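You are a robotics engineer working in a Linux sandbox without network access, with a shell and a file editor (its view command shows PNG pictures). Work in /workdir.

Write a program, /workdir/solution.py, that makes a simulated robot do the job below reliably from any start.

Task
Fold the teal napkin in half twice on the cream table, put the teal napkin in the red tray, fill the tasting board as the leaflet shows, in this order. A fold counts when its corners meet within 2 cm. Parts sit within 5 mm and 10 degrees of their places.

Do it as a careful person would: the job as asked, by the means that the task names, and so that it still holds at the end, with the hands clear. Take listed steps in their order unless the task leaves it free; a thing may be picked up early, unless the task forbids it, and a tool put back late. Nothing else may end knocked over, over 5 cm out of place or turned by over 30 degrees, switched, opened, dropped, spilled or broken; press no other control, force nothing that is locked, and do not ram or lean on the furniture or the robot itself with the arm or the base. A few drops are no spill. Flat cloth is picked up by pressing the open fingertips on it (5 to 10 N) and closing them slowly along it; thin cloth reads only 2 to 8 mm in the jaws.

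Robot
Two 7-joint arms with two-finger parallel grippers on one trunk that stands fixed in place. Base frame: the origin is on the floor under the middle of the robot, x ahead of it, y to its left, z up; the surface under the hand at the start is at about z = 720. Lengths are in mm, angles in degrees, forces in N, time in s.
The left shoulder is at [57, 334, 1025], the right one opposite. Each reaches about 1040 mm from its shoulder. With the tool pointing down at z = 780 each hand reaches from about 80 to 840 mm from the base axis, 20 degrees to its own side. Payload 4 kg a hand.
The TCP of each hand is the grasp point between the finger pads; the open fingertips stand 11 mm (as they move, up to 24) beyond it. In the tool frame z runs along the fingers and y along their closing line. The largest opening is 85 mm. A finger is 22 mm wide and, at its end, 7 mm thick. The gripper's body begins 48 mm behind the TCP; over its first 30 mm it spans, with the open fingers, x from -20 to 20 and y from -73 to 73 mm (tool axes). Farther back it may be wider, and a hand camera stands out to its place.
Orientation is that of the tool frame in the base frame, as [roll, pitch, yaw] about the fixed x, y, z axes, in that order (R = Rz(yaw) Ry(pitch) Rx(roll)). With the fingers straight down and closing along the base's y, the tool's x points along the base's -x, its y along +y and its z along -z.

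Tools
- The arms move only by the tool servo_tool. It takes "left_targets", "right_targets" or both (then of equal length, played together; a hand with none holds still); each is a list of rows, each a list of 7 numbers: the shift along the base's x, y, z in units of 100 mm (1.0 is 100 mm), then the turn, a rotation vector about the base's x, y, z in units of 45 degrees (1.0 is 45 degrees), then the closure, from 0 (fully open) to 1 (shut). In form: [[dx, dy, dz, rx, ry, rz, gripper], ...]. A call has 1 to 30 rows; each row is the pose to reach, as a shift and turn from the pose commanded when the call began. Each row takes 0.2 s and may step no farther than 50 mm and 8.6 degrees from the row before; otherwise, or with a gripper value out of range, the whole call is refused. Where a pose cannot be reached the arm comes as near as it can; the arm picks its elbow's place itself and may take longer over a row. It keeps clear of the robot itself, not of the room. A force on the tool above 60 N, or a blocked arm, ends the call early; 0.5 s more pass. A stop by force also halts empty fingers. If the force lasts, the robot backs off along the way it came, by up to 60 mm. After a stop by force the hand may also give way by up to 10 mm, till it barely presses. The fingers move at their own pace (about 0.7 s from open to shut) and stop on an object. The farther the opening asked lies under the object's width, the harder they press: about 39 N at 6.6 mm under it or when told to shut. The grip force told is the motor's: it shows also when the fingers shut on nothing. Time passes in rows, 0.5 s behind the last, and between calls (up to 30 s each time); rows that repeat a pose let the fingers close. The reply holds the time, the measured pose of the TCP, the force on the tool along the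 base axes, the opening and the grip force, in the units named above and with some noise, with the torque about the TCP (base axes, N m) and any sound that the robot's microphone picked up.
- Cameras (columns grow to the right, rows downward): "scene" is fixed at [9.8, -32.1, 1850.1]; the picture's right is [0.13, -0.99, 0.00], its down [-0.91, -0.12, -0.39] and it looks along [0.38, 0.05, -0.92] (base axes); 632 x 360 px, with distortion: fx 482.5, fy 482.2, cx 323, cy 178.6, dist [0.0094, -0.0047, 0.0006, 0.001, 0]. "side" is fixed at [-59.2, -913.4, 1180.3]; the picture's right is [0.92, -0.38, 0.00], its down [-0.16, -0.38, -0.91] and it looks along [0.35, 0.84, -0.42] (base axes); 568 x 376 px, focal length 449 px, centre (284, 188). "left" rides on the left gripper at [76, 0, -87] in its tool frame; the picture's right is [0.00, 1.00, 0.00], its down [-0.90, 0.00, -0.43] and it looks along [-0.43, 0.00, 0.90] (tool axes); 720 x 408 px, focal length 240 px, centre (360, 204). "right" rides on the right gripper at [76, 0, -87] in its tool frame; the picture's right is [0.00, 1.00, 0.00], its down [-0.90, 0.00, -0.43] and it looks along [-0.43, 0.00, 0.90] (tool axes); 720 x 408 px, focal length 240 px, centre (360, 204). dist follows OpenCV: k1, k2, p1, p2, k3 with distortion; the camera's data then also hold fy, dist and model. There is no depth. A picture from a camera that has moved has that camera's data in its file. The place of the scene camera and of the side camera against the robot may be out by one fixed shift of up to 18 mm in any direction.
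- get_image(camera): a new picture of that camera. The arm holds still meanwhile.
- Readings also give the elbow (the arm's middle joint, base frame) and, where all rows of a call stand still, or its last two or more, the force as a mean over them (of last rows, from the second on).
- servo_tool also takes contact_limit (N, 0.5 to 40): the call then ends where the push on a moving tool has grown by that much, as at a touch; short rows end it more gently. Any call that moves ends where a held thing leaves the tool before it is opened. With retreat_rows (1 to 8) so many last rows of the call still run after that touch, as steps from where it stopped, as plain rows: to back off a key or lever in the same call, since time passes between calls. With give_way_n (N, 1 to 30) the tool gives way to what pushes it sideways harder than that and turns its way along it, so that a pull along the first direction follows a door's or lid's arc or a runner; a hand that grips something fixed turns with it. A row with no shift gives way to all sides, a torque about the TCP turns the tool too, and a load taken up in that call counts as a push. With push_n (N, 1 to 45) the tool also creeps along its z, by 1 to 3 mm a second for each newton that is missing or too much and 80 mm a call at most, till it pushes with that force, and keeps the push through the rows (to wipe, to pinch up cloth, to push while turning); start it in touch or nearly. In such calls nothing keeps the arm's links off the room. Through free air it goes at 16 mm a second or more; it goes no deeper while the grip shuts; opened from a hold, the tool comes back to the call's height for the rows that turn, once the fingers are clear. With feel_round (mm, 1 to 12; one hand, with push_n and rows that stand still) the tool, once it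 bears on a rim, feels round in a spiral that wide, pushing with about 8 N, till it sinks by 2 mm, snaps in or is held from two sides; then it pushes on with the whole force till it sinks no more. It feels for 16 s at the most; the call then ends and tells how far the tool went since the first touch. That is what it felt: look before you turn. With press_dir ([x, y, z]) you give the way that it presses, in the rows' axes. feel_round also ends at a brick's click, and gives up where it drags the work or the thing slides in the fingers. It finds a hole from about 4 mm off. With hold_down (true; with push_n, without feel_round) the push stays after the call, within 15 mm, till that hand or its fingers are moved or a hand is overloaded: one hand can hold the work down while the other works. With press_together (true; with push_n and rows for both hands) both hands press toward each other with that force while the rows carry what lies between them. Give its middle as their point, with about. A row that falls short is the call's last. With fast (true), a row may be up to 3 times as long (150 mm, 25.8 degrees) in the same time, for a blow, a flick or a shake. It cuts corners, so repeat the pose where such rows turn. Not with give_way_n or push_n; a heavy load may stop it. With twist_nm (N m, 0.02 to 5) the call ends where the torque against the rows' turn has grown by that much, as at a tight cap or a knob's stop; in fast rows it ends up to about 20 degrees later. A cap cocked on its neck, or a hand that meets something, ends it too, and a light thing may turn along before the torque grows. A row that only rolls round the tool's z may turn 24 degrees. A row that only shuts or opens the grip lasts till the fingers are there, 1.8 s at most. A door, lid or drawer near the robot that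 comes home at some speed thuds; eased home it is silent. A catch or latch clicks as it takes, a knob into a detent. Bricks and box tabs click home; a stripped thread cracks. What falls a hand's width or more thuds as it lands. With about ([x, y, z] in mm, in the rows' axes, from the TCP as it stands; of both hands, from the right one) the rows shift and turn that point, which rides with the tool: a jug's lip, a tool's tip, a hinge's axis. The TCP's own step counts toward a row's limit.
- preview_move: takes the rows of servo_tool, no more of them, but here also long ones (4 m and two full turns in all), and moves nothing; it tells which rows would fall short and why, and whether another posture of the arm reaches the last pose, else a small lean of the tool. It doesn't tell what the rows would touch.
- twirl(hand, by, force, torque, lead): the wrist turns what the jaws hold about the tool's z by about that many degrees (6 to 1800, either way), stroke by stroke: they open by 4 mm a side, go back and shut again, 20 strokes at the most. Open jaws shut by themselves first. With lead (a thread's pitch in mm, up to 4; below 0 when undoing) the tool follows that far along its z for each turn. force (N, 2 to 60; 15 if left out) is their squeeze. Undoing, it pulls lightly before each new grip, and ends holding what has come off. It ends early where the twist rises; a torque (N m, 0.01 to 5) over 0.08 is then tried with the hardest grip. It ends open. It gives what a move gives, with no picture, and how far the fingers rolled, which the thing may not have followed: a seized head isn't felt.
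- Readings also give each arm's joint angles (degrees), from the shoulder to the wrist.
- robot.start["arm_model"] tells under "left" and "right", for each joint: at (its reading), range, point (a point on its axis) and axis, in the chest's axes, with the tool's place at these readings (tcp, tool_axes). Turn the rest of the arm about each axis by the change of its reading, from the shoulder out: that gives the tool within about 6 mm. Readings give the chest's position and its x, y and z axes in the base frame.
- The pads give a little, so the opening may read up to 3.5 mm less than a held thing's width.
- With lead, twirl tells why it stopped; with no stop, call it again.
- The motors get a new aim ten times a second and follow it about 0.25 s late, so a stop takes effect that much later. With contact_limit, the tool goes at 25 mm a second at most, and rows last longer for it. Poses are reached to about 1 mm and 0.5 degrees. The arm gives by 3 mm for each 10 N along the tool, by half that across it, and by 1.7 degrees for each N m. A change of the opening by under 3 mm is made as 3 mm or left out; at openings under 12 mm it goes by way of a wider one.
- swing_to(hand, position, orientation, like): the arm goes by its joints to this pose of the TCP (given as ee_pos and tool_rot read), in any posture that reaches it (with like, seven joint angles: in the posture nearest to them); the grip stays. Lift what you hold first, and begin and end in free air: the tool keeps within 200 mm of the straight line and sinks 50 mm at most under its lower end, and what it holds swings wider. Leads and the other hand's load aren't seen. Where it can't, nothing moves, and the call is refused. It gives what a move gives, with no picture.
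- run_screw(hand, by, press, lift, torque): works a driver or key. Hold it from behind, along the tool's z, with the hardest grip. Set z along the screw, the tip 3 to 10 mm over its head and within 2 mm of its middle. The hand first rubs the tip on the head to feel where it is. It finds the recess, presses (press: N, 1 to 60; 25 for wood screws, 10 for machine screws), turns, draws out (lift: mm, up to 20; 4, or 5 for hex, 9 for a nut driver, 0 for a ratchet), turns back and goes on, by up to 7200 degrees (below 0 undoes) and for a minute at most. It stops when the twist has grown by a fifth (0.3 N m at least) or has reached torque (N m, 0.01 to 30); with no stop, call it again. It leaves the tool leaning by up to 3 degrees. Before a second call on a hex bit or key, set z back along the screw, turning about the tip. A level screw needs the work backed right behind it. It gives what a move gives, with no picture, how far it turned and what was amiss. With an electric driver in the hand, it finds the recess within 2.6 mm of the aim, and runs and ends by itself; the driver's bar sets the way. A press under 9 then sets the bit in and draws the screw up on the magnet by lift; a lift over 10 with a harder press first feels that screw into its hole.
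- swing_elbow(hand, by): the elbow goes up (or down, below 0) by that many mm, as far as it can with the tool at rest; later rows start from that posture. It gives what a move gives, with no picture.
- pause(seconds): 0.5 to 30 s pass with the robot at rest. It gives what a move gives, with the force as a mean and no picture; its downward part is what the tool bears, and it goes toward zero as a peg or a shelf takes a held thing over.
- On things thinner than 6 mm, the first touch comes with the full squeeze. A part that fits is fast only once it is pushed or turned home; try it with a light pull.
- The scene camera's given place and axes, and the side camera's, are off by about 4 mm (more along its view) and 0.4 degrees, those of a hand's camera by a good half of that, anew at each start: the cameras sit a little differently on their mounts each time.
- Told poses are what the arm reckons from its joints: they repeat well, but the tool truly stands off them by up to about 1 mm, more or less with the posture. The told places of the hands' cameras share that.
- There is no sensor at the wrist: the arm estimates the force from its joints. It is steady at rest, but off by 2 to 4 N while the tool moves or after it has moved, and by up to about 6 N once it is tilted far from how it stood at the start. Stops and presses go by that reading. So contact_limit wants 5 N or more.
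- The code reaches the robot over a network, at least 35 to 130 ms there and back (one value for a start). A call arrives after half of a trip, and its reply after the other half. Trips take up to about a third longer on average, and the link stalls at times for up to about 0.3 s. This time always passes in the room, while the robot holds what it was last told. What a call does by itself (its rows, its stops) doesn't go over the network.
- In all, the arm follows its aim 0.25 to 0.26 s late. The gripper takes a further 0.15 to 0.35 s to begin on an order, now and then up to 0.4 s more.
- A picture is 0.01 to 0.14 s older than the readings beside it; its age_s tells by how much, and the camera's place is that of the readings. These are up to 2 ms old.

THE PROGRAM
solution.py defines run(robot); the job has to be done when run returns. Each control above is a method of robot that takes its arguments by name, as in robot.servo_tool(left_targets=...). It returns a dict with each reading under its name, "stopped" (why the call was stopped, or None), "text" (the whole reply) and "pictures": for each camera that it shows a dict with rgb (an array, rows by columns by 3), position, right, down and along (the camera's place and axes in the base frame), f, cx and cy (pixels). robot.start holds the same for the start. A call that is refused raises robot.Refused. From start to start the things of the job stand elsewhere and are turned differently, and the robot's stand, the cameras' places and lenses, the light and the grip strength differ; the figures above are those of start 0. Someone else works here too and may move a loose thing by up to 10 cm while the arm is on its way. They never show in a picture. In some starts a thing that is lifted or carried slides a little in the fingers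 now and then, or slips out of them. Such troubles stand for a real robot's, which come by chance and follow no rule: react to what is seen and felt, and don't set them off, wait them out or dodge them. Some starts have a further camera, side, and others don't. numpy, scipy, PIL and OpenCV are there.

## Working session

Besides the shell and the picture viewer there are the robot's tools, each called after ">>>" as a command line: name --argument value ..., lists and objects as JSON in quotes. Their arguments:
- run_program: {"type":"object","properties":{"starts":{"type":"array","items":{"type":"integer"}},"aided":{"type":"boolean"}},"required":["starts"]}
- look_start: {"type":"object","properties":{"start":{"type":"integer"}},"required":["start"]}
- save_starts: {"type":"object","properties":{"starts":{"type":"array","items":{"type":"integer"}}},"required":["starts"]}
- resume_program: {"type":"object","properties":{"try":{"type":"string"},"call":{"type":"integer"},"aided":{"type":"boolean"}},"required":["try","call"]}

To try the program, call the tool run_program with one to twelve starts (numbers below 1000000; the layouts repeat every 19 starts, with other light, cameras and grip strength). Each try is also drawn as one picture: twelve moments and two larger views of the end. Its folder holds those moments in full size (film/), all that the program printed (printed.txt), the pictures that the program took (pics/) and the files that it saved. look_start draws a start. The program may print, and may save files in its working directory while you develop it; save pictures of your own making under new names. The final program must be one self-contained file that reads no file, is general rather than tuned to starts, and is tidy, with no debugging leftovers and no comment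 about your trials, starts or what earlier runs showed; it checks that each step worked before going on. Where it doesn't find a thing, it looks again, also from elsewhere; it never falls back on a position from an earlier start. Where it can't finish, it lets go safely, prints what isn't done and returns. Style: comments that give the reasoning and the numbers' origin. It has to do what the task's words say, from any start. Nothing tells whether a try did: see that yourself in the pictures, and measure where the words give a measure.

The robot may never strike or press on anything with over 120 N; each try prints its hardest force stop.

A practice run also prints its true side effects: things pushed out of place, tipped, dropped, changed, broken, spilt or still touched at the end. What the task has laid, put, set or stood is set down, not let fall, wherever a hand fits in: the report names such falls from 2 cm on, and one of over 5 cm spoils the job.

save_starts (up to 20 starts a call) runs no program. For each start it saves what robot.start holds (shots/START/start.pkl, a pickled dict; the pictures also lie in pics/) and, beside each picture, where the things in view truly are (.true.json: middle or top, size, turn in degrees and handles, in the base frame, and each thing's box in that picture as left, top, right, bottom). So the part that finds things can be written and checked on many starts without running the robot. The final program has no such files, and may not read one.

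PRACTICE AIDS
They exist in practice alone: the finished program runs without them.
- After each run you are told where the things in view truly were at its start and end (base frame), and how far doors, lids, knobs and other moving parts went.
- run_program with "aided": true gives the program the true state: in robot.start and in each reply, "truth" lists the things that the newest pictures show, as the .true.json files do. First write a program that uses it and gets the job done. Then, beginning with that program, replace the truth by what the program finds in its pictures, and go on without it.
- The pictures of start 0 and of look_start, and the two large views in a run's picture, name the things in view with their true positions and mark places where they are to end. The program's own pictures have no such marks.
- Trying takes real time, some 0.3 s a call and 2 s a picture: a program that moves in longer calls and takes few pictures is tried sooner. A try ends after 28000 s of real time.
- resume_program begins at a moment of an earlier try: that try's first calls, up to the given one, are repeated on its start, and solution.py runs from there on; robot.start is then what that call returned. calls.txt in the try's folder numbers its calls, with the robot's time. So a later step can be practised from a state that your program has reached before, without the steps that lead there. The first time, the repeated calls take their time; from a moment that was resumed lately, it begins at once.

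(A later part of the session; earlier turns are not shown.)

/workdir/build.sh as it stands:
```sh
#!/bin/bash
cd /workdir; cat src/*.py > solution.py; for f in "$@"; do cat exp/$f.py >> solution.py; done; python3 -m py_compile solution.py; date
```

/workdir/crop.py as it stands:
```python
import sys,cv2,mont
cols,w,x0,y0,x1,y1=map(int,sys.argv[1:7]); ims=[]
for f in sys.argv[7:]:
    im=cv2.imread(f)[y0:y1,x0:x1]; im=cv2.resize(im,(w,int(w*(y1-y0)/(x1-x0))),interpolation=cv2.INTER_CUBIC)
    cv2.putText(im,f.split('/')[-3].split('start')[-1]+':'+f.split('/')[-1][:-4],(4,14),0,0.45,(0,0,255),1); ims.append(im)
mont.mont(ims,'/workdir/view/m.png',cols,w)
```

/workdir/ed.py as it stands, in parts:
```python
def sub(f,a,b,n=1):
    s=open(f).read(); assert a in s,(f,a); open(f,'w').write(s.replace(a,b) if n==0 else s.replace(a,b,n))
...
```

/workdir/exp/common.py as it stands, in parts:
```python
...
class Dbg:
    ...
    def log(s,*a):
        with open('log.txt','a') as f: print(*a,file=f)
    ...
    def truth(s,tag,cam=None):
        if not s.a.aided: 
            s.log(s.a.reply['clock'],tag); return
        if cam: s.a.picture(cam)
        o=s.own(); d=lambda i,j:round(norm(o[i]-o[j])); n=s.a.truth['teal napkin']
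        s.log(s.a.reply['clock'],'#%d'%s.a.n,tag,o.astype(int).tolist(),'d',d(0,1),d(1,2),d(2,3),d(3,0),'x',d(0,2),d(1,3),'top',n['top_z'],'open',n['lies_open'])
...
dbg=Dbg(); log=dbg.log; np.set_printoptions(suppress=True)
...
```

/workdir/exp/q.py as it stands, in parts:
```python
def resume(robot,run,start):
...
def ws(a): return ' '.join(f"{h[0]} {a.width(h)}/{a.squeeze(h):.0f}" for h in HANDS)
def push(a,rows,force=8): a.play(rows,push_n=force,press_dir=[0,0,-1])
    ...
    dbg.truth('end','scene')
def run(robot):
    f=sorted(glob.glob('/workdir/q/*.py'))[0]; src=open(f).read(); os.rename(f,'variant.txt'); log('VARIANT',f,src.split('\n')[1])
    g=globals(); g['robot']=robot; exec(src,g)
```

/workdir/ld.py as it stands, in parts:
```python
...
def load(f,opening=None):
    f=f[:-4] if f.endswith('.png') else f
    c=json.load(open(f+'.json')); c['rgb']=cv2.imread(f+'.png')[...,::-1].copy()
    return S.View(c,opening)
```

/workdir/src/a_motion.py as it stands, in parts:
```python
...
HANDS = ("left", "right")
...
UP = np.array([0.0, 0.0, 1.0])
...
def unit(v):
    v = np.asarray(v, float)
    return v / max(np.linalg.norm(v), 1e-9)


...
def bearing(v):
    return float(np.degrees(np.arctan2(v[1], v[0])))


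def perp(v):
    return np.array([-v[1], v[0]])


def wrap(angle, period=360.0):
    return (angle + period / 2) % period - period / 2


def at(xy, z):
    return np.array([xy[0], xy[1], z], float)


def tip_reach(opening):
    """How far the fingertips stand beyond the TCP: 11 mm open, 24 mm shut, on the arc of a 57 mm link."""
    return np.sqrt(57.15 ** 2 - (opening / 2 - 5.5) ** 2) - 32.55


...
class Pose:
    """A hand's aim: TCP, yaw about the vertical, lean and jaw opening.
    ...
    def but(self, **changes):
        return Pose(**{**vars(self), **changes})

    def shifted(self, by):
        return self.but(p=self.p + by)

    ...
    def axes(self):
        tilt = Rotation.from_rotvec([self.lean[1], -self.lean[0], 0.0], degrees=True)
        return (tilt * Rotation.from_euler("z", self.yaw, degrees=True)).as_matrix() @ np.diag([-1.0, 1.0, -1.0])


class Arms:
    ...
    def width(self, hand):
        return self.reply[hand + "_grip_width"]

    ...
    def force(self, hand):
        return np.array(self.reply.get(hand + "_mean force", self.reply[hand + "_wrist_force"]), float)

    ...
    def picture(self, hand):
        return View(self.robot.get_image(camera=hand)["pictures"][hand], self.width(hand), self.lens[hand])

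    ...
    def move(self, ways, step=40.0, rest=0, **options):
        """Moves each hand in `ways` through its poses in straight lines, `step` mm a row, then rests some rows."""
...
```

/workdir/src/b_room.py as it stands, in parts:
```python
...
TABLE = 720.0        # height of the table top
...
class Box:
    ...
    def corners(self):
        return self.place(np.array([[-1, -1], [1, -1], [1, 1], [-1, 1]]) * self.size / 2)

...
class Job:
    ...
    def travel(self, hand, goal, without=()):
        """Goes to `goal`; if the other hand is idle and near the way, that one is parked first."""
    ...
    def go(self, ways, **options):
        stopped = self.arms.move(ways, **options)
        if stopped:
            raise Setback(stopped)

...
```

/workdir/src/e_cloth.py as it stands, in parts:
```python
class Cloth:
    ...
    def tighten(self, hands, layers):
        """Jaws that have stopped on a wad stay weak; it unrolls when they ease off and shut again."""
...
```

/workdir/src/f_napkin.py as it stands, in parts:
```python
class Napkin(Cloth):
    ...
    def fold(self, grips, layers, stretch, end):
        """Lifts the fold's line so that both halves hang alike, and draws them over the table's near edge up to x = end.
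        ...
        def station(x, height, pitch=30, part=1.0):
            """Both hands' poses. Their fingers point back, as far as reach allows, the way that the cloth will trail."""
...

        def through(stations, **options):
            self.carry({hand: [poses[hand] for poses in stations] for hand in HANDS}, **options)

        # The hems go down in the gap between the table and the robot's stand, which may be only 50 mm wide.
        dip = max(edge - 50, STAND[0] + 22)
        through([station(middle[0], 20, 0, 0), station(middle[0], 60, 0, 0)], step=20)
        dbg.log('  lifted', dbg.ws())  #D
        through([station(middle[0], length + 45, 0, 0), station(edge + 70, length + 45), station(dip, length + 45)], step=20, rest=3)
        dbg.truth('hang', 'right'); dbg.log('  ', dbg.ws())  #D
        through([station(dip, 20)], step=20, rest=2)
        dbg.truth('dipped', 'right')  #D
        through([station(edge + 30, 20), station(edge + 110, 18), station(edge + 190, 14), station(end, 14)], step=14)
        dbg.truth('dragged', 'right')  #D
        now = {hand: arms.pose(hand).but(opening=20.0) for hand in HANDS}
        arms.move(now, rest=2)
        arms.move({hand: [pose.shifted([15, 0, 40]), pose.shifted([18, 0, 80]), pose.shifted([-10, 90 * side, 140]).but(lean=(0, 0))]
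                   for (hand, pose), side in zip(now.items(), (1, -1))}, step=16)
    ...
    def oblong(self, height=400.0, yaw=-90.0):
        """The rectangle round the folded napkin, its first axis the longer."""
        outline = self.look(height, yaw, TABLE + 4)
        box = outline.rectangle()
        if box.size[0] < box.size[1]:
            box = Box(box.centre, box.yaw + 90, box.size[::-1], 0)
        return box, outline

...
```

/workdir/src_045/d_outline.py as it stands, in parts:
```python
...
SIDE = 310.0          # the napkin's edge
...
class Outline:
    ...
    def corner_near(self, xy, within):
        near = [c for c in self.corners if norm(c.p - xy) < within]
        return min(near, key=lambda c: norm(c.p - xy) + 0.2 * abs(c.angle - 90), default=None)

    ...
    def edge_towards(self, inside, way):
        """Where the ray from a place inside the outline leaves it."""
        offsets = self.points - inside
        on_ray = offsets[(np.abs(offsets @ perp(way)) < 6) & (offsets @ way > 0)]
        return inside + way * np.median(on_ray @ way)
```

```bash
cd /workdir && cat fs.py ss.py af.py lg.sh pk.py ed.py; python3 fs.py 046
```

```text
"""fs.py RUN starts: compact story of the folds"""
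import sys,re,ast,numpy as np,itertools
run=sys.argv[1]
import glob
starts=sys.argv[2:] or sorted([d.split('start')[-1] for d in glob.glob(f'runs/{run}_start*')],key=int)
for s in starts:
    out=[]; on=False; L=open(f'runs/{run}_start{s}/log.txt').read().split('\n'); n=0
    for i,l in enumerate(L):
        if l.startswith('FLAT'): on=True; out.append('\n  F'+l.split()[1].split('.')[0]); n=0
        if not on: continue
        m=re.match(r'\s*([\d.]+) #\d+ (\w+) (\[\[.*\]\]) d .* top ([\d.]+)',l)
        if m:
            o=np.array(ast.literal_eval(m[3])); D=sorted(np.linalg.norm(o[a]-o[b]) for a,b in itertools.combinations(range(4),2))
            v=f'{D[-1]:.0f}' if D[-1]<120 else (f'{D[0]:.0f},{D[1]:.0f}' if D[1]<120 else 'flat')
            z=''
            if m[2]=='hang': z='z'+'/'.join(str(k) for k in o[:,2]-o[:,2].min())
            if m[2]=='pinched' and D[1]<120: z='L%.0f/%.0f'%tuple(d for d in (np.linalg.norm(o[a]-o[(a+1)%4]) for a in range(4)) if d>120)
            if m[2]=='look':
                r=re.search(r'\[\s*([\d.]+)\s+([\d.]+)\s*\]',L[i+1]); z=f'[{float(r[1]):.0f}x{float(r[2]):.0f}]t{int(float(m[4]))-720}' if r else ''
            if m[2] not in('dipped','staged','END') and v!='flat': out.append(f'{m[2][:4]} {v}{z}')
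            if m[2]=='dragged' and D[-1]>120: out.append('\n   ')
        elif re.match(r'\s+(pinched|again|lifted|l \d)',l): out.append(re.sub(r'\s+',' ',l.strip()).replace('pinched ','P').replace('again ','A').replace('lifted ','U').replace('l ','').replace(' r ','|'))
        elif l.startswith(('SETB','GIVE','STOP','TEXT')): out.append(l[:60])
        elif l.startswith('DONE folding'): out.append('\n   ')
        elif 'pinch right' in l: out.append('p'+l.split(' w ')[1].split()[0])
    print(s,*out)
"""ss.py RUN starts: compact story of the spread"""
import sys,re,ast,numpy as np,glob
run=sys.argv[1]
starts=sys.argv[2:] or sorted([d.split('start')[-1] for d in glob.glob(f'runs/{run}_start*')],key=int)
for s in starts:
    out=[]; L=open(f'runs/{run}_start{s}/log.txt').read().split('\n')
    for i,l in enumerate(L):
        if l.startswith('FLAT'): out.append('FLAT'+l.split()[1].split('.')[0]); break
        m=re.match(r'\s*([\d.]+) (?:#\d+ )?(\w+)(?: (\[\[.*\]\]) d (\d+) (\d+) (\d+) (\d+) x (\d+) (\d+))?',l)
        if m and m[2] in('look','fan','tent','trailed','pulled'):
            a=re.search(r'area ([\d.]+)',L[i+1]); t=f'\n  {float(m[1]):.0f} ' if m[2]=='look' else ''
            if m[3]: out.append(t+m[2]+(f'({a[1]})' if a else '')+(f'x{m[8]}/{m[9]}' if m[2] in('fan','tent') else '[%s %s %s %s]'%m.groups()[3:7]))
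            else: out.append(t+m[2]+(f'({a[1]})' if a else ''))
        elif ' pinch ' in l: out.append(l.split()[1][0].upper()+l.split(' op ')[1].split()[0].split('.')[0]+':'+l.split(' w ')[1].split()[0])
        elif l.startswith(('  hem','  tip','  flat')): out.append(' '.join(l.split()[:1]+(l.split()[1:] if 'flat' in l else [])))
        elif l.startswith(('SETB','GIVE','STOP','TEXT','LIM')): out.append('!'+l[8:50])
    print(s,*out)
"""af.py RUN TAG1 TAG2 starts: pictures of the first TAG2 after each TAG1"""
import sys,re,glob
def files(run,s,t1,t2):
    d=f'runs/{run}_start{s}'; calls=[l.split() for l in open(d+'/calls.txt')]
    pics=[f for f in sorted(glob.glob(d+'/pics/*.png'),key=lambda f:int(f.split('/')[-1].split('_')[0])) if '/000_' not in f]
    gi=[c for c in calls if c[-1]=='get_image']; off=len(gi)-len(pics); out=[]; armed=False
    for l in open(d+'/log.txt'):
        m=re.match(r'\s*([\d.]+) (?:#\d+ )?(\w+)',l)
        if m and m[2]==t1: armed=True
        elif m and m[2]==t2 and armed:
            armed=False; cand=[i for i,c in enumerate(gi) if float(c[1])<float(m[1])+0.8]; out.append(pics[cand[-1]-off])
    return out
for s in sys.argv[4:]: print(*files(sys.argv[1],s,sys.argv[2],sys.argv[3]))
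#!/bin/bash
grep -v '^TRUTH' runs/$1_start$2/log.txt | grep -E "${3:-.}" | sed -E 's/\.0\b//g; s/, /,/g; s/ +/ /g; s/([0-9]\.[0-9])[0-9]+/\1/g; s/ [0-9]{2}:[0-9]{2} / /; s/\. / /g; s/\.\]/]/g' | cut -c1-${W:-170}
"""pictures of logged tags: pk.py RUN TAG[,TAG] [-n LAST] starts... -> prints files"""
import sys,re,glob
def files(run,s,tags):
    d=f'runs/{run}_start{s}'; calls=[l.split() for l in open(d+'/calls.txt')]
    pics=[f for f in sorted(glob.glob(d+'/pics/*.png'),key=lambda f:int(f.split('/')[-1].split('_')[0])) if '/000_' not in f]
    gi=[c for c in calls if c[-1]=='get_image']; off=len(gi)-len(pics); out=[]
    for l in open(d+'/log.txt'):
        m=re.match(r'\s*([\d.]+) (?:#\d+ )?(\w+)',l)
        if m and m[2] in tags:
            cand=[i for i,c in enumerate(gi) if float(c[1])<float(m[1])+0.8]
            out.append(pics[cand[-1]-off])
    return out
if __name__=='__main__':
    a=sys.argv[3:]; n=None
    if '-n' in a: i=a.index('-n'); n=int(a[i+1]); del a[i:i+2]
    for s in a:
        f=files(sys.argv[1],s,sys.argv[2].split(','))
        print(*(f[-n:] if n else f))
def sub(f,a,b,n=1):
    s=open(f).read(); assert a in s,(f,a); open(f,'w').write(s.replace(a,b) if n==0 else s.replace(a,b,n))
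def between(f,start,end,new):
    s=open(f).read(); i=s.index(start); j=s.index(end,i) if end else len(s); open(f,'w').write(s[:i]+new+s[j:])
57 
  F246 P6.0/3|5.2/3 A2.4/6|2.4/5 A2.0/21|2.0/22 U2.0/22|2.0/22 hang 10,14z6/8/2/0 2.0/22|2.0/22 drag 7,9 
    look 7,9[313x157]t10 crea 7,9 look 6,8[156x312]t9 P3.2/20|3.6/4 A3.2/19|2.8/22 pinc 5,11L248/257 U3.2/20|2.8/21 hang 39z20/28/20/0 3.2/20|2.8/22 drag 33 look 32[159x171]t21 look 32[172x155]t21 
    look 32[172x156]t21 look 33[157x174]t21 A85.2/0|3.6/3 A85.2/0|2.0/21 p2.0 spin 35 draw 37 look 35[156x174]t27
58 
  F257 P2.0/36|2.0/36 U2.0/36|2.0/37 hang 10,20z8/7/0/5 2.0/37|2.0/36 drag 4,10 
    look 4,10[161x314]t11 crea 4,10 look 4,11[161x315]t12 P2.4/36|2.7/36 pinc 5,12L245/250 U2.4/36|2.7/36 hang 32z17/22/17/0 2.4/36|2.7/36 drag 27 look 27[160x168]t18 look 27[160x170]t18 
    look 27[159x169]t18 look 28[159x171]t18 p1.7 spin 30 draw 29 look 26[161x173]t25
59 
  F248 P2.1/35|6.3/4 A2.1/35|4.4/6 A2.1/35|2.1/12 U2.1/35|2.1/12 hang 12,16z3/8/0/5 2.1/34|2.1/12 drag 5,11 
    look 5,11[161x318]t11 crea 5,12 look 5,12[160x316]t12 P2.7/27|2.7/26 pinc 7,10L244/241 U2.7/27|2.7/26 hang 37z2/6/2/0 2.7/27|2.7/26 drag 14 look 14[160x164]t12 look 14[161x161]t13 
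    look 14[160x163]t13 look 14[160x161]t13 A85.3/0|2.1/20 p2.1 spin 16 draw 28 look 21[160x164]t31
60
61 
  F362 P1.9/22|5.3/2 A1.9/21|2.5/4 A1.9/22|1.9/22 U1.9/22|1.9/21 hang 10,23z2/0/3/17 1.9/22|1.9/22 drag 6,10 
    look 7,11[314x160]t14 crea 7,11 look 7,10[159x311]t12 P2.8/20|6.5/4 A2.8/20|5.3/4 A2.8/20|5.9/2 A2.8/19|4.3/6 pinc 6,9L254/253 U2.8/19|3.7/5 hang 22z0/7/5/14 2.8/20|3.7/4 drag 11 look 12[156x165]t29 look 12[156x163]t20 
    look 12[157x163]t20 look 12[164x158]t20 A84.9/0|2.5/5 A84.9/0|1.9/22 p1.9 spin 21 draw 27 look 22[164x155]t25
62 
  F233 P2.0/27|2.0/30 U2.0/27|2.0/30 hang 7,16z8/6/0/1 2.0/28|2.0/30 drag 2,8 
    look 2,8[312x156]t9 crea 2,8 look 2,9[156x312]t9 P3.6/7|3.2/19 A2.8/30|3.2/18 pinc 5,9L243/253 U2.8/30|3.2/18 hang 29z16/23/17/0 2.8/30|3.2/18 drag 27 look 27[158x166]t25 look 27[156x166]t20 
    look 27[166x155]t20 look 27[157x167]t20 A85.2/0|7.6/11 A85.2/0|3.2/30 p2.8 spin 27 draw 22 look 22[154x163]t25
63
65
66 
  F362 P4.3/4|2.0/38 A2.9/9|2.0/36 A2.3/37|2.0/37 U2.3/37|2.0/37 hang 13,43z2/0/18/16 2.0/37|2.0/36 drag 7,11 
    look 7,10[316x156]t38 crea 7,10 look 6,10[157x312]t19 P8.4/17|3.2/37 A2.9/15|3.2/37 pinc 6,6L234/236 U2.9/15|3.2/37 hang 20z0/0/7/1 2.9/14|3.2/37 drag 10 look 11[159x159]t25 look 22[161x160]t31 
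    look 22[161x160]t31 look 23[162x161]t31 p1.7 spin 33 draw 37 look 32[164x156]t27
69
71 
  F382 P2.1/41|2.1/41 U2.1/41|2.1/41 hang 18,30z10/3/0/12 2.1/40|2.1/41 drag 6,8 
    look 6,8[316x159]t10 crea 6,8 look 8,8[159x316]t10 P2.3/30|2.7/40 pinc 4,10L246/242 U2.3/30|2.7/41 hang 44z32/0/32/37 2.3/30|2.3/41 drag 44 look 43[159x183]t28 look 43[158x184]t27 
    look 43[183x159]t27 look 44[184x160]t27 A84.8/0|2.7/14 p2.7 spin 45 draw 52 look 54[191x160]t26
74 
  F409 P2.0/40|2.0/40 U2.0/41|2.0/40 hang 11,21z4/9/7/0 2.0/40|2.0/39 drag 4,8 
    look 4,8[315x158]t9 crea 4,8 look 5,8[158x313]t9 P10.0/40|2.9/40 A10.8/39|2.9/40 A10.4/37|2.9/40 A8.8/34|2.9/39 pinc 7,7L241/247 U8.1/32|2.9/40 hang 38z25/32/22/0 8.1/31|2.9/40 drag 30 look 30[170x170]t17 look 31[171x170]t16 
    look 31[170x170]t16 look 31[171x172]t17 p1.6 spin 39 draw 43 look 36[174x171]t21
```

```bash
cd /workdir && for s in 57 58 62 71 59; do echo == $s; grep -A16 ' creased ' runs/046_start$s/log.txt | grep -E ' (look|pinched|hang|dragged) \[' | cut -c1-120 | head -4; done; grep -n -A3 -B1 '' runs/046_start57/calls.txt | sed -n '1,3p'; ls q/ ; grep -o '"own_corners[^}]*' shots/0/pics/*scene.true.json | head -c 400
```

```text
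== 57
321.0 #140 look [[601, -238, 728], [293, -224, 729], [293, -228, 724], [605, -240, 721]] d 308 6 312 8 x 308 313 top 729
354.4 #150 pinched [[573, -236, 727], [325, -227, 728], [325, -230, 724], [582, -234, 721]] d 248 5 257 11 x 248 257 top
361.0 #153 hang [[176, -234, 769], [142, -230, 777], [149, -232, 769], [165, -215, 749]] d 35 11 31 30 x 27 39 top 918.0
369.0 #157 dragged [[365, -237, 721], [359, -231, 732], [356, -234, 727], [341, -215, 723]] d 14 7 25 33 x 11 26 top 762
== 58
319.9 #148 look [[666, -250, 732], [359, -238, 725], [359, -240, 721], [669, -251, 721]] d 307 4 310 11 x 307 310 top 73
345.8 #157 pinched [[640, -247, 731], [395, -244, 724], [396, -248, 721], [646, -247, 721]] d 245 5 250 12 x 244 251 top
351.8 #160 hang [[305, -246, 772], [274, -252, 777], [280, -255, 772], [287, -234, 755]] d 32 8 28 28 x 27 31 top 919.0 
359.1 #164 dragged [[423, -250, 721], [418, -252, 726], [415, -254, 721], [404, -233, 729]] d 7 6 25 27 x 9 24 top 763.0
== 62
296.6 #144 look [[602, -151, 729], [296, -138, 722], [294, -139, 721], [605, -153, 721]] d 306 2 311 9 x 308 309 top 729
328.5 #154 pinched [[573, -153, 727], [330, -140, 722], [326, -142, 721], [579, -151, 721]] d 243 5 253 9 x 247 249 top 
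334.9 #157 hang [[204, -147, 771], [186, -145, 778], [185, -148, 772], [187, -130, 755]] d 19 7 25 29 x 19 27 top 919.0 
342.5 #161 dragged [[366, -150, 721], [361, -146, 723], [359, -148, 722], [347, -132, 726]] d 7 3 20 27 x 7 20 top 762.0
== 71
447.0 #195 look [[600, -220, 728], [604, -220, 721], [292, -207, 721], [287, -201, 721]] d 8 312 8 314 x 308 318 top 730
472.3 #204 pinched [[565, -220, 729], [572, -217, 722], [326, -210, 721], [324, -206, 721]] d 10 246 4 242 x 239 248 top
479.1 #207 hang [[181, -215, 769], [180, -185, 737], [176, -210, 769], [169, -202, 774]] d 44 41 12 18 x 7 42 top 920.0 
487.1 #211 dragged [[363, -219, 721], [329, -191, 721], [360, -216, 721], [356, -211, 721]] d 44 40 6 11 x 4 34 top 761.
== 59
328.5 #153 look [[665, -147, 732], [357, -130, 723], [360, -134, 723], [667, -150, 721]] d 309 5 307 12 x 305 311 top 73
353.1 #162 pinched [[637, -142, 731], [393, -137, 723], [396, -143, 723], [637, -143, 721]] d 244 7 241 10 x 241 244 top
359.2 #165 hang [[310, -140, 772], [275, -142, 776], [273, -143, 772], [293, -134, 770]] d 35 5 22 18 x 37 21 top 921.0 
366.4 #169 dragged [[417, -143, 721], [412, -142, 731], [410, -144, 732], [410, -133, 727]] d 11 3 12 14 x 13 10 top 764
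1:1 7.0 s swing_to
2:2 9.9 s servo_tool
3:3 10.0 s get_image
"own_corners": [[496.0, -26.0, 721.0], [550.0, -143.0, 739.0], [552.0, -195.0, 721.0], [437.0, -163.0, 721.0]], "lies_open": 0.21, "box": [344, 153, 426, 219]
```

```bash
cd /workdir && awk '$2>315 && $2<362' runs/046_start57/calls.txt | tr '\n' ';'; echo; awk '$2>315 && $2<325' runs/046_start58/calls.txt | tr '\n' ';'; cat runs/04[0-3]*/variant.txt 2>/dev/null | head -20; python3 - <<'E'
import pickle
d=pickle.load(open('shots/0/start.pkl','rb')); print([k for k in d])
E
```

```text
137 317.9 s servo_tool;138 318.9 s servo_tool;139 321.0 s servo_tool;140 321.1 s get_image;141 326.3 s servo_tool;142 328.7 s servo_tool;143 330.3 s servo_tool;144 335.8 s servo_tool;145 338.0 s servo_tool;146 339.3 s servo_tool;147 340.5 s servo_tool;148 352.1 s servo_tool;149 354.4 s servo_tool;150 354.5 s get_image;151 355.8 s servo_tool;152 361.0 s servo_tool;153 361.1 s get_image;
145 316.6 s servo_tool;146 317.7 s servo_tool;147 319.9 s servo_tool;148 319.9 s get_image;a,job,n=resume(robot,'032',0)
fold2(n)
a,job,n=resume(robot,'032',0)
fold2(n,opening=70,low=12,release=(20,0,40))
a,job,n=resume(robot,'032',0)
fold3(n)
a,job,n=resume(robot,'032',0)
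fold3(n,opening=66,stretch=6,dip=20,depth=(22,22))
['stopped', 'text', 'clock', 'left_ee_pos', 'left_tool_rot', 'left_wrist_force', 'left_moment', 'left_grip_width', 'left_finger_force', 'left_joint angles', 'left_elbow', 'right_ee_pos', 'right_tool_rot', 'right_wrist_force', 'right_moment', 'right_grip_width', 'right_finger_force', 'right_joint angles', 'right_elbow', 'chest position', 'chest axes', 'pictures', 'arm_model']
```

```bash
cd /workdir && cat >> exp/q.py <<'E'
def g2(n,opening=66,depth=(22,22),lean=(13,13),tilt=(0,0)):
    box,outline=n.oblong(); box.yaw=wrap(box.yaw,180)
    near,far=(getattr(outline.corner_near(p,35),"p",p) for p in box.corners()[:2])
    way,grips=unit(far-near),{}; across=perp(way); opening=np.ones(2)*opening
    for hand,side,d,l,t,o in zip(('right','left'),(-1,1),depth,lean,tilt,opening):
        place=outline.edge_towards((near+far)/2+SIDE/4*across,side*across)-side*d*across
        pose=Pose(at(place,TABLE+11*np.sin(np.radians(abs(l)))),bearing(way)+side*270,-l*side*across+t*way,o)
        grips[hand]=pose.but(p=pose.p-tip_reach(o)*pose.axes[:,2])
        n.job.travel(hand,grips[hand].shifted(at(100*side*across,150)))
        n.job.go({hand:grips[hand].shifted(40*UP)})
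    return grips
def mom(a,tag):
    log('    ',a.reply['clock'],tag,*[f"{h[0]} z={a.pose(h).p[2]} lean={a.pose(h).lean.round(1)} w={a.width(h)} F={a.force(h).round()} M={a.reply[h+'_moment']}" for h in HANDS])
def p2(n,grips,force=8,lead=0,rows=9,stages=1,pics=False):
    a=n.arms
    n.job.go({h:[p.shifted(9*UP),p.shifted(3*UP)] for h,p in grips.items()},step=30); mom(a,'above')
    now={h:a.pose(h) for h in grips}
    parts={'left':[1]*3+list(np.linspace(1,0,rows+1))+[0]*lead,'right':[1]*(3+lead)+list(np.linspace(1,0,rows+1))} if lead>=0 else {'right':[1]*3+list(np.linspace(1,0,rows+1))+[0]*-lead,'left':[1]*(3-lead)+list(np.linspace(1,0,rows+1))}
    N=len(parts['left']); cuts=[0,N] if stages==1 else [0]+list(np.linspace(4,N,stages).astype(int))
    for i,j in zip(cuts,cuts[1:]):
        push(a,{h:[a.pose(h).but(opening=grips[h].opening*q) for q in parts[h][i:j]] for h in grips},force); mom(a,'st')
        if pics: dbg.truth('stage','right'); a.picture('left')
    n.tighten(grips,2); log('  pinched',ws(a))
def hang(n,stretch=6.5):
    a=n.arms; dbg.truth('pinched','right')
    e={h:a.pose(h).shifted([0,s*stretch/2,0]) for h,s in zip(HANDS,(1,-1))}
    a.move({h:[p.shifted(20*UP),p.shifted(60*UP),p.shifted(170*UP)] for h,p in e.items()},step=20,rest=3); dbg.truth('hang','right'); log('  ',ws(a))
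E
python3 - <<'E'
s=open('/workdir/exp/q.py').read()
i=s.index('def run(robot):'); j=s.index('def g2(')
open('/workdir/exp/q.py','w').write(s[:i]+s[j:]+s[i:j])
V=['p2(n,g2(n),stages=5,pics=True)','p2(n,g2(n),force=18)','p2(n,g2(n),lead=3)','p2(n,g2(n),lead=-3)','p2(n,g2(n,tilt=(-1.2,0)))','p2(n,g2(n,opening=80))']
import os; os.makedirs('/workdir/q',exist_ok=True)
for k,v in enumerate(V): open(f'/workdir/q/{k:02d}.py','w').write(f"a,job,n=resume(robot,'046',57)\n{v}\nhang(n)\n")
E
./build.sh common q
```

```text
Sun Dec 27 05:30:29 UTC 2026
```

>>> resume_program --try "046_start57" --call 139 --aided true

```text
start 57: the program ran to its end; ended at 357 s after 28 calls; force stops 0; side effects: tf napkin is still touched; picture: runs/047_start57/film.png
truly, at the start (base frame, mm): teal napkin middle [493.0, -136.0, 740.0], its own corners [[496.0, -26.0, 721.0], [550.0, -143.0, 739.0], [552.0, -195.0, 721.0], [437.0, -163.0, 721.0]], 21% lying open; cream table top [505.0, -100.0, 720.0], turned -90.0 degrees; red tray top [384.0, -403.0, 724.0], turned -84.0 degrees; vanilla taster middle [428.0, 224.0, 750.0], turned 161.0 degrees; wafer roll middle [557.0, 356.0, 762.0], turned -95.0 degrees; gelato spoon middle [547.0, 237.0, 771.0], turned -95.0 degrees; strawberry taster middle [460.0, 82.0, 750.0], turned -44.0 degrees; wafer roll middle [554.0, 317.0, 762.0], turned -95.0 degrees; gelato spoon middle [543.0, 197.0, 771.0], turned -95.0 degrees; chocolate taster middle [466.0, 393.0, 750.0], turned 99.0 degrees; wafer roll middle [550.0, 277.0, 762.0], turned -95.0 degrees; gelato spoon middle [540.0, 157.0, 771.0], turned -95.0 degrees; table number middle [536.0, 117.0, 771.0], turned -95.0 degrees; garnish rack middle [547.0, 237.0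, 734.0], turned -95.0 degrees; tasting leaflet middle [699.0, 310.0, 853.0], turned -90.0 degrees; tasting board middle [330.0, 225.0, 730.0], turned -90.0 degrees
truly, at the end (base frame, mm): teal napkin middle [449.0, -164.0, 838.0], its own corners [[462.0, -242.0, 774.0], [425.0, -217.0, 773.0], [428.0, -237.0, 765.0], [443.0, -232.0, 761.0]], 9% lying open; cream table top [505.0, -100.0, 720.0], turned -90.0 degrees; red tray top [384.0, -483.0, 724.0], turned -84.0 degrees; vanilla taster middle [428.0, 224.0, 750.0], turned 161.0 degrees; wafer roll middle [557.0, 356.0, 762.0], turned -95.0 degrees; gelato spoon middle [547.0, 237.0, 771.0], turned -95.0 degrees; strawberry taster middle [460.0, 82.0, 750.0], turned -44.0 degrees; wafer roll middle [554.0, 317.0, 762.0], turned -95.0 degrees; gelato spoon middle [543.0, 197.0, 771.0], turned -95.0 degrees; chocolate taster middle [466.0, 393.0, 750.0], turned 99.0 degrees; wafer roll middle [550.0, 277.0, 762.0], turned -95.0 degrees; gelato spoon middle [540.0, 157.0, 771.0], turned -95.0 degrees; table number middle [536.0, 117.0, 771.0], turned -95.0 degrees; red tray middle [384.0, -483.0, 730.0], turned -84.0 degrees; tasting board middle [330.0, 225.0, 730.0], turned -90.0 degrees; garnish rack middle [547.0, 237.0, 734.0], turned -95.0 degrees
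```

```bash
cd /workdir; W=200 ./lg.sh 047 57; ls runs/047_start57/pics; python3 crop.py 2 720 0 60 720 330 $(ls runs/047_start57/pics/*right.png | tail -7 | head -6)
```

```text
VARIANT /workdir/q/00.py p2(n,g2(n),stages=5,pics=True)
spot [ 450 -155]
322.3 #3 look [[601,-238,728],[293,-224,729],[293,-228,724],[605,-240,721]] d 308 6 312 8 x 308 313 top 729 open 0.5
 area 0.5 True [156.5 312.1] [([301,-70],89,[153,309]),([296,-225],91,[306,153]),([602,-237],93,[152,305]),([612,-83],89,[309,153])]
 343.1 above l z=742.7 lean=[ -0.6 -13.2] w=66.4 F=[-1 -2 -1] M=[0.2,-0.0,0.0] r z=742.5 lean=[ 0.5 12.8] w=66.4 F=[-0 0 0] M=[0.0,-0.3,-0.0]
 344.5 st l z=739.9 lean=[ -0.5 -13 ] w=68 F=[-2 -1 5] M=[0.1,0.2,0.1] r z=740.4 lean=[ 0.7 12.7] w=67.6 F=[-1 0 6] M=[-0.0,-0.2,-0.0]
344.5 #12 stage [[602,-238,727],[294,-224,729],[293,-228,724],[606,-240,721]] d 308 6 313 7 x 309 313 top 729 open 0.5
 346.2 st l z=743.3 lean=[ -0.3 -13.4] w=52 F=[-2 -1 10] M=[-0.0,0.0,-0.0] r z=744.2 lean=[ 1 13] w=50.8 F=[ 1 0 11] M=[-0.1,-0.3,-0.1]
346.2 #15 stage [[597,-238,727],[304,-224,728],[303,-228,724],[601,-239,721]] d 293 6 298 7 x 294 297 top 736 open 0.4
 348.4 st l z=745.4 lean=[ 0.1 -13.1] w=37.6 F=[-2 -1 9] M=[0.0,-0.0,0.0] r z=746.4 lean=[ 0.8 12.9] w=34.8 F=[ 1 0 10] M=[0.0,-0.3,-0.0]
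348.4 #18 stage [[585,-239,727],[311,-223,729],[311,-227,724],[589,-241,721]] d 274 6 278 7 x 274 279 top 745 open 0.4
 350.8 st l z=747 lean=[ -0 -13.4] w=21.2 F=[-1 -2 9] M=[0.3,0.1,0.1] r z=747.3 lean=[ 1.1 12.9] w=20 F=[1 0 8] M=[0.0,-0.4,-0.1]
350.8 #21 stage [[579,-239,726],[319,-227,728],[318,-230,723],[584,-240,721]] d 260 6 266 7 x 261 265 top 750 open 0.4
 353.2 st l z=747.1 lean=[ -0.4 -13.3] w=2.8 F=[-3 -2 8] M=[0.1,-0.1,0.1] r z=747.5 lean=[ 1.1 12.9] w=3.2 F=[1 0 8] M=[0.0,-0.3,-0.0]
353.2 #24 stage [[572,-237,727],[329,-230,728],[327,-233,724],[577,-238,721]] d 243 5 250 8 x 245 248 top 753 open 0.4
 pinched l 2.8/22 r 3.2/22
353.2 #26 pinched [[572,-237,727],[329,-230,728],[327,-233,724],[577,-238,721]] d 243 5 250 8 x 245 248 top 753 open 0.4
356.6 #28 hang [[462,-242,774],[425,-217,773],[428,-237,765],[443,-232,761]] d 45 22 16 25 x 36 26 top 919 open 0.0
 l 2.8/22 r 3.2/22
172_scene.json
172_scene.png
174_right.json
174_right.png
184_right.json
184_right.png
185_left.json
185_left.png
187_right.json
187_right.png
188_left.json
188_left.png
190_right.json
190_right.png
191_left.json
191_left.png
193_right.json
193_right.png
194_left.json
194_left.png
196_right.json
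196_right.png
197_left.json
197_left.png
198_right.json
198_right.png
200_right.json
200_right.png
```

View /workdir/view/m.png

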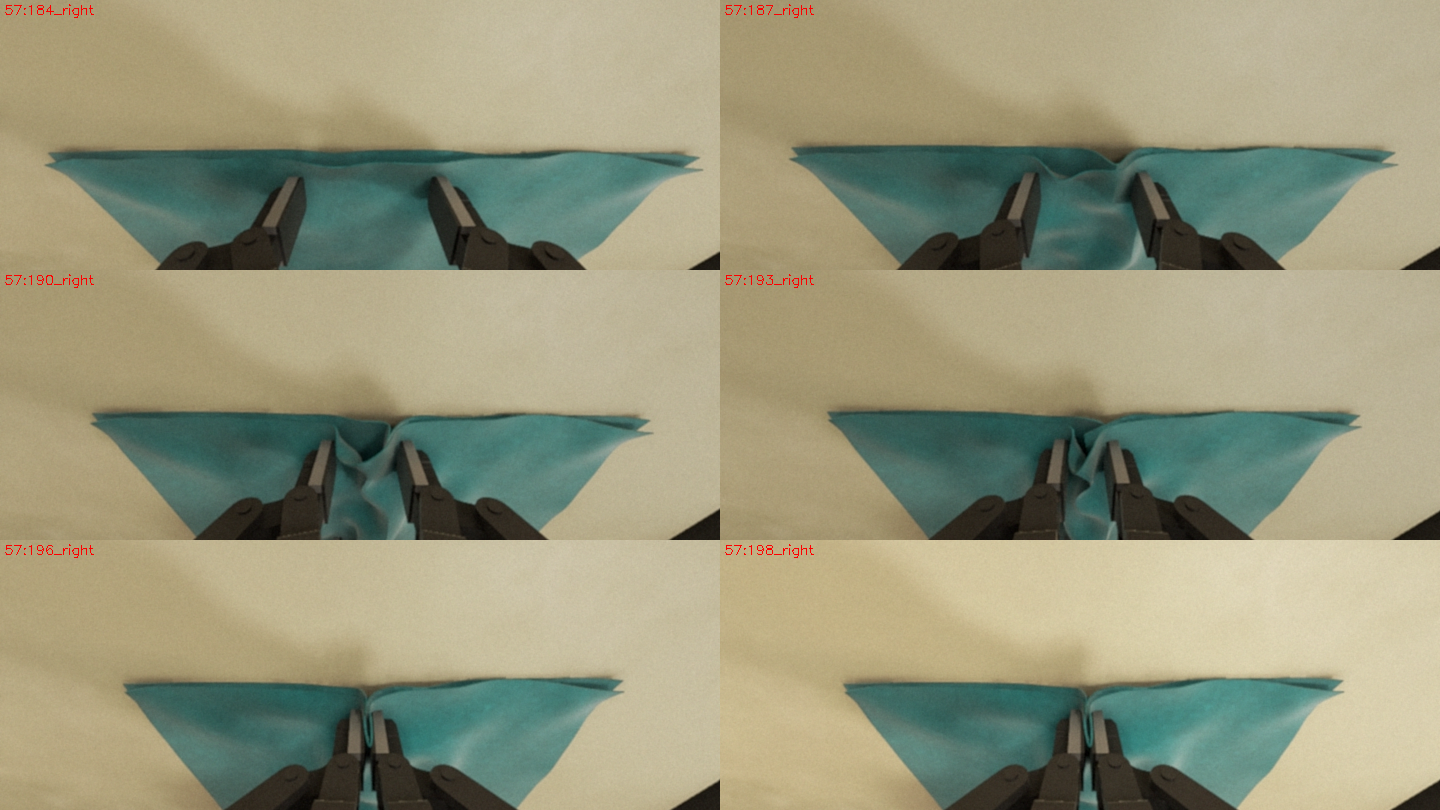

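```bash
cd /workdir && printf "a,job,n=resume(robot,'046',57)\np2(n,g2(n))\nhang(n)\n" > q/00.py; ls q
```

```text
00.py
01.py
02.py
03.py
04.py
05.py
```

>>> resume_program --try "046_start57" --call 139 --aided true

```text
start 57: the program ran to its end; ended at 351 s after 14 calls; force stops 0; side effects: tf napkin is still touched; picture: runs/048_start57/film.png
truly, at the start (base frame, mm): teal napkin middle [493.0, -136.0, 740.0], its own corners [[496.0, -26.0, 721.0], [550.0, -143.0, 739.0], [552.0, -195.0, 721.0], [437.0, -163.0, 721.0]], 21% lying open; cream table top [505.0, -100.0, 720.0], turned -90.0 degrees; red tray top [384.0, -403.0, 724.0], turned -84.0 degrees; vanilla taster middle [428.0, 224.0, 750.0], turned 161.0 degrees; wafer roll middle [557.0, 356.0, 762.0], turned -95.0 degrees; gelato spoon middle [547.0, 237.0, 771.0], turned -95.0 degrees; strawberry taster middle [460.0, 82.0, 750.0], turned -44.0 degrees; wafer roll middle [554.0, 317.0, 762.0], turned -95.0 degrees; gelato spoon middle [543.0, 197.0, 771.0], turned -95.0 degrees; chocolate taster middle [466.0, 393.0, 750.0], turned 99.0 degrees; wafer roll middle [550.0, 277.0, 762.0], turned -95.0 degrees; gelato spoon middle [540.0, 157.0, 771.0], turned -95.0 degrees; table number middle [536.0, 117.0, 771.0], turned -95.0 degrees; garnish rack middle [547.0, 237.0, 734.0], turned -95.0 degrees; tasting leaflet middle [699.0, 310.0, 853.0], turned -90.0 degrees; tasting board middle [330.0, 225.0, 730.0], turned -90.0 degrees
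truly, at the end (base frame, mm): teal napkin middle [451.0, -164.0, 836.0], its own corners [[457.0, -244.0, 775.0], [428.0, -225.0, 771.0], [432.0, -235.0, 763.0], [445.0, -237.0, 762.0]], 7% lying open; cream table top [505.0, -100.0, 720.0], turned -90.0 degrees; red tray top [384.0, -483.0, 724.0], turned -84.0 degrees; vanilla taster middle [428.0, 224.0, 750.0], turned 161.0 degrees; wafer roll middle [557.0, 356.0, 762.0], turned -95.0 degrees; gelato spoon middle [547.0, 237.0, 771.0], turned -95.0 degrees; strawberry taster middle [460.0, 82.0, 750.0], turned -44.0 degrees; wafer roll middle [554.0, 317.0, 762.0], turned -95.0 degrees; gelato spoon middle [543.0, 197.0, 771.0], turned -95.0 degrees; chocolate taster middle [466.0, 393.0, 750.0], turned 99.0 degrees; wafer roll middle [550.0, 277.0, 762.0], turned -95.0 degrees; gelato spoon middle [540.0, 157.0, 771.0], turned -95.0 degrees; table number middle [536.0, 117.0, 771.0], turned -95.0 degrees; red tray middle [384.0, -483.0, 730.0], turned -84.0 degrees; tasting board middle [330.0, 225.0, 730.0], turned -90.0 degrees; garnish rack middle [547.0, 237.0, 734.0], turned -95.0 degrees
```

>>> resume_program --try "046_start57" --call 139 --aided true

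```text
start 57: the program ran to its end; ended at 418 s after 17 calls; force stops 0; side effects: tf napkin is still touched; picture: runs/049_start57/film.png
truly, at the start (base frame, mm): teal napkin middle [493.0, -136.0, 740.0], its own corners [[496.0, -26.0, 721.0], [550.0, -143.0, 739.0], [552.0, -195.0, 721.0], [437.0, -163.0, 721.0]], 21% lying open; cream table top [505.0, -100.0, 720.0], turned -90.0 degrees; red tray top [384.0, -403.0, 724.0], turned -84.0 degrees; vanilla taster middle [428.0, 224.0, 750.0], turned 161.0 degrees; wafer roll middle [557.0, 356.0, 762.0], turned -95.0 degrees; gelato spoon middle [547.0, 237.0, 771.0], turned -95.0 degrees; strawberry taster middle [460.0, 82.0, 750.0], turned -44.0 degrees; wafer roll middle [554.0, 317.0, 762.0], turned -95.0 degrees; gelato spoon middle [543.0, 197.0, 771.0], turned -95.0 degrees; chocolate taster middle [466.0, 393.0, 750.0], turned 99.0 degrees; wafer roll middle [550.0, 277.0, 762.0], turned -95.0 degrees; gelato spoon middle [540.0, 157.0, 771.0], turned -95.0 degrees; table number middle [536.0, 117.0, 771.0], turned -95.0 degrees; garnish rack middle [547.0, 237.0, 734.0], turned -95.0 degrees; tasting leaflet middle [699.0, 310.0, 853.0], turned -90.0 degrees; tasting board middle [330.0, 225.0, 730.0], turned -90.0 degrees
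truly, at the end (base frame, mm): teal napkin middle [452.0, -156.0, 723.0], its own corners [[581.0, -235.0, 728.0], [310.0, -217.0, 729.0], [309.0, -221.0, 724.0], [586.0, -236.0, 721.0]], 45% lying open; cream table top [505.0, -100.0, 720.0], turned -90.0 degrees; red tray top [384.0, -483.0, 724.0], turned -84.0 degrees; vanilla taster middle [428.0, 224.0, 750.0], turned 161.0 degrees; wafer roll middle [557.0, 356.0, 762.0], turned -95.0 degrees; gelato spoon middle [547.0, 237.0, 771.0], turned -95.0 degrees; strawberry taster middle [460.0, 82.0, 750.0], turned -44.0 degrees; wafer roll middle [554.0, 317.0, 762.0], turned -95.0 degrees; gelato spoon middle [543.0, 197.0, 771.0], turned -95.0 degrees; chocolate taster middle [466.0, 393.0, 750.0], turned 99.0 degrees; wafer roll middle [550.0, 277.0, 762.0], turned -95.0 degrees; gelato spoon middle [540.0, 157.0, 771.0], turned -95.0 degrees; table number middle [536.0, 117.0, 771.0], turned -95.0 degrees; red tray middle [384.0, -483.0, 730.0], turned -84.0 degrees; tasting board middle [330.0, 225.0, 730.0], turned -90.0 degrees; garnish rack middle [547.0, 237.0, 734.0], turned -95.0 degrees
```

```bash
cd /workdir; for r in 048 049; do W=200 ./lg.sh $r 57 | grep -v -E 'spot|area|look'; done
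```

```text
VARIANT /workdir/q/00.py p2(n,g2(n))
 341.8 above l z=742.3 lean=[ -0.2 -12.9] w=66.4 F=[-2 -1 0] M=[0.0,-0.1,0.2] r z=742.2 lean=[ 0.3 13.1] w=66.4 F=[-1 1 0] M=[0.0,-0.4,0.0]
 347.7 st l z=747.2 lean=[ -0.3 -13.4] w=2.8 F=[-2 -1 8] M=[-0.1,-0.0,-0.0] r z=747.6 lean=[ 0.9 12.9] w=3.2 F=[0 1 9] M=[0.0,-0.3,-0.0]
 pinched l 2.8/21 r 3.2/19
347.7 #12 pinched [[571,-239,727],[328,-228,728],[326,-232,724],[577,-239,721]] d 243 6 251 8 x 245 249 top 753 open 0.4
351 #14 hang [[457,-245,775],[428,-225,771],[432,-235,763],[445,-237,762]] d 35 13 13 19 x 29 23 top 919 open 0.0
 l 2.8/22 r 3.2/20
VARIANT /workdir/q/01.py p2(n,g2(n),force=18)
 343.1 above l z=742.4 lean=[ -0.5 -13.1] w=66.4 F=[-2 -2 -1] M=[0.1,-0.0,0.1] r z=742.8 lean=[ 0.8 12.9] w=66.4 F=[-0 0 0] M=[0.0,-0.3,-0.0]
 385 st l z=708.1 lean=[ -0.3 -13.2] w=88 F=[-2 -4 17] M=[0.3,0.0,0.1] r z=708.9 lean=[ 1.2 12.9] w=88 F=[-1 4 17] M=[-0.2,-0.2,-0.0]
 wad l 88/0 r 88/0
 again l 73.2/3 r 79.2/3
 wad l 73.2/3 r 79.2/3
 again l 79.2/2 r 77.2/3
 wad l 79.2/2 r 77.2/3
 again l 76.4/2 r 74.4/4
 pinched l 76.4/2 r 74.4/4
416.7 #15 pinched [[581,-236,727],[316,-221,728],[315,-225,724],[585,-237,721]] d 265 6 270 7 x 266 270 top 751 open 0.4
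STOP servo_tool stopped in row 4 (left hand): the held thing left the tool; the commanded pose is now the measured one
418.4 #17 hang [[581,-235,728],[310,-217,729],[309,-221,724],[586,-236,721]] d 272 6 277 9 x 272 277 top 750 open 0.4
 l 3.2/14 r 2/22
```

```bash
cd /workdir && for s in 57 58 62 71 74 59 61 66; do t=$(grep -E ' pinched \[' runs/046_start$s/log.txt | sed -n 2p | cut -d' ' -f1); echo -n "$s $t: "; awk -v t=$t '$2>t-22 && $2<t+0.5 {printf "%s ", $2}' runs/046_start$s/calls.txt; echo; done; python3 crop.py 3 560 120 110 600 300 $(python3 af.py 046 creased pinched 57 58 62 71 74 59 61 66) runs/048_start57/pics/*right.png | tail -1
```

```text
57 354.4: 335.8 338.0 339.3 340.5 352.1 354.4 354.5 
58 345.8: 325.1 327.5 329.7 335.0 337.2 338.6 339.8 345.8 345.8 
62 328.5: 310.9 313.1 314.4 315.6 326.1 328.5 328.5 
71 472.3: 452.4 454.8 456.4 461.6 463.9 465.4 466.7 472.3 472.4 
74 510.9: 492.0 494.3 495.9 497.2 504.1 505.7 508.3 510.9 511.0 
59 353.1: 333.9 336.3 337.9 343.1 345.3 346.7 347.9 353.1 353.2 
61 486.4: 467.9 474.1 480.2 486.4 486.5 
66 470.2: 452.6 454.7 456.1 457.2 468.2 470.2 470.2 
```

View /workdir/view/m.png

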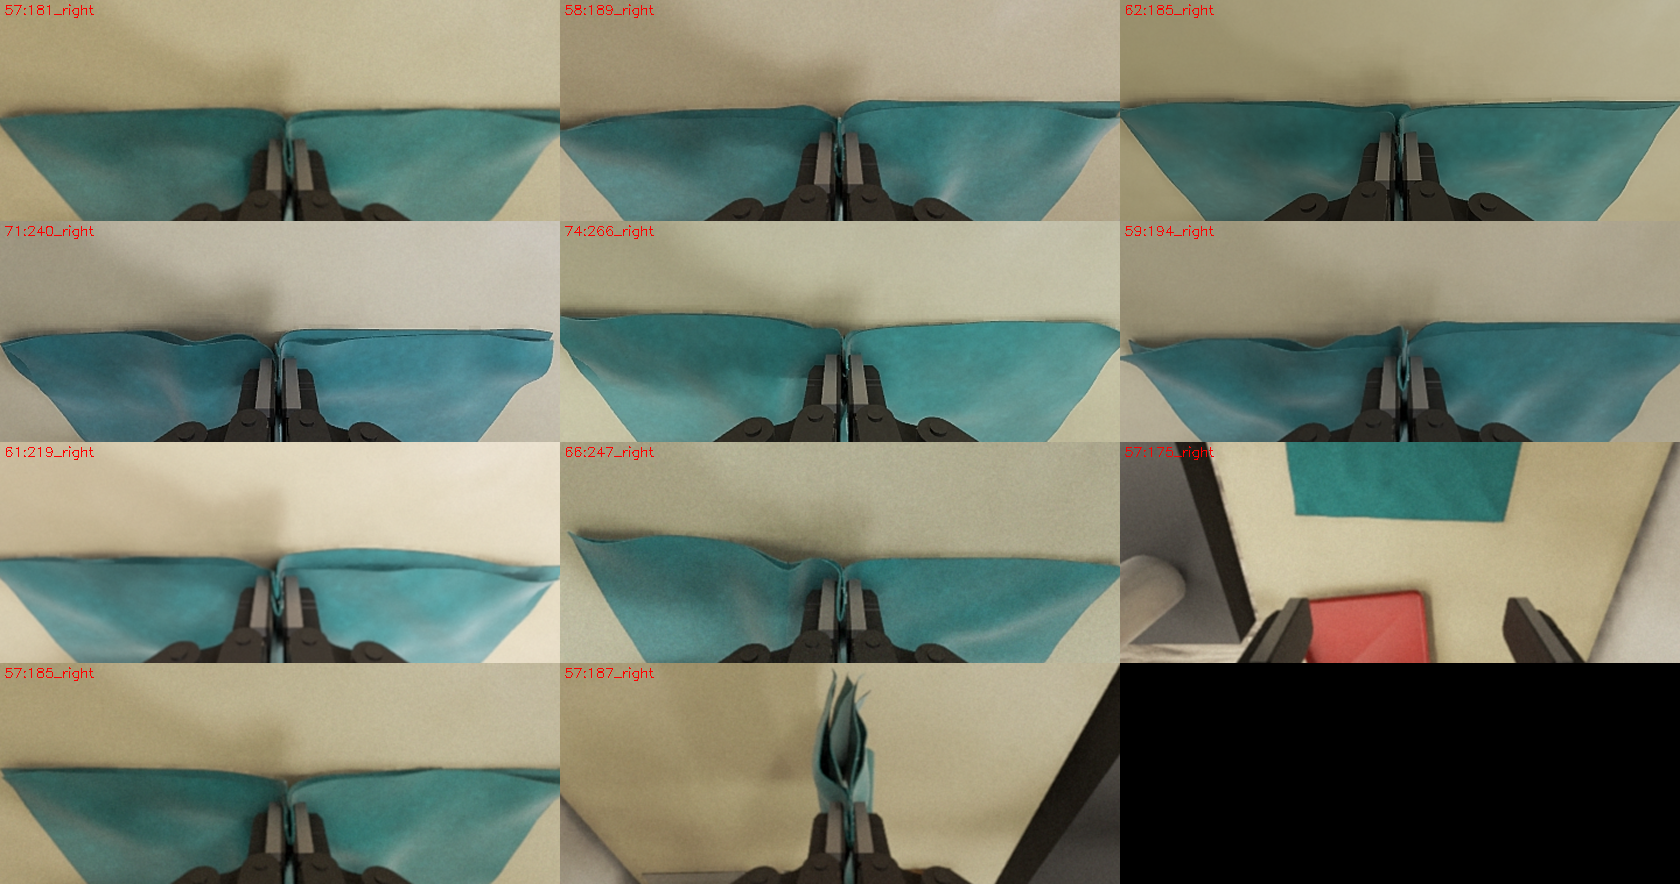

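```bash
cd /workdir && rm q/*; python3 - <<'E'
from ed import *
sub('src/f_napkin.py','''        through([station(middle[0], length + 45, 0, 0), station(edge + 70, length + 45), station(dip, length + 45)], step=20, rest=3)
''','''        dbg.truth('raised', 'right')  #D
        through([station(middle[0], length + 45, 0, 0)], step=20, rest=3); dbg.truth('up', 'right')  #D
        through([station(middle[0], length + 45, 0, 0), station(edge + 70, length + 45), station(dip, length + 45)], step=20, rest=3)
''')
for k in range(2): open(f'q/{k:02d}.py','w').write(f"a,job,n=resume(robot,'046',57)\nn.fold(g2(n,opening={66+k}),2,6.5,480)\ndbg.truth('end','scene')\n")
E
./build.sh common q
```

```text
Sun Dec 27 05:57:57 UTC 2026
```

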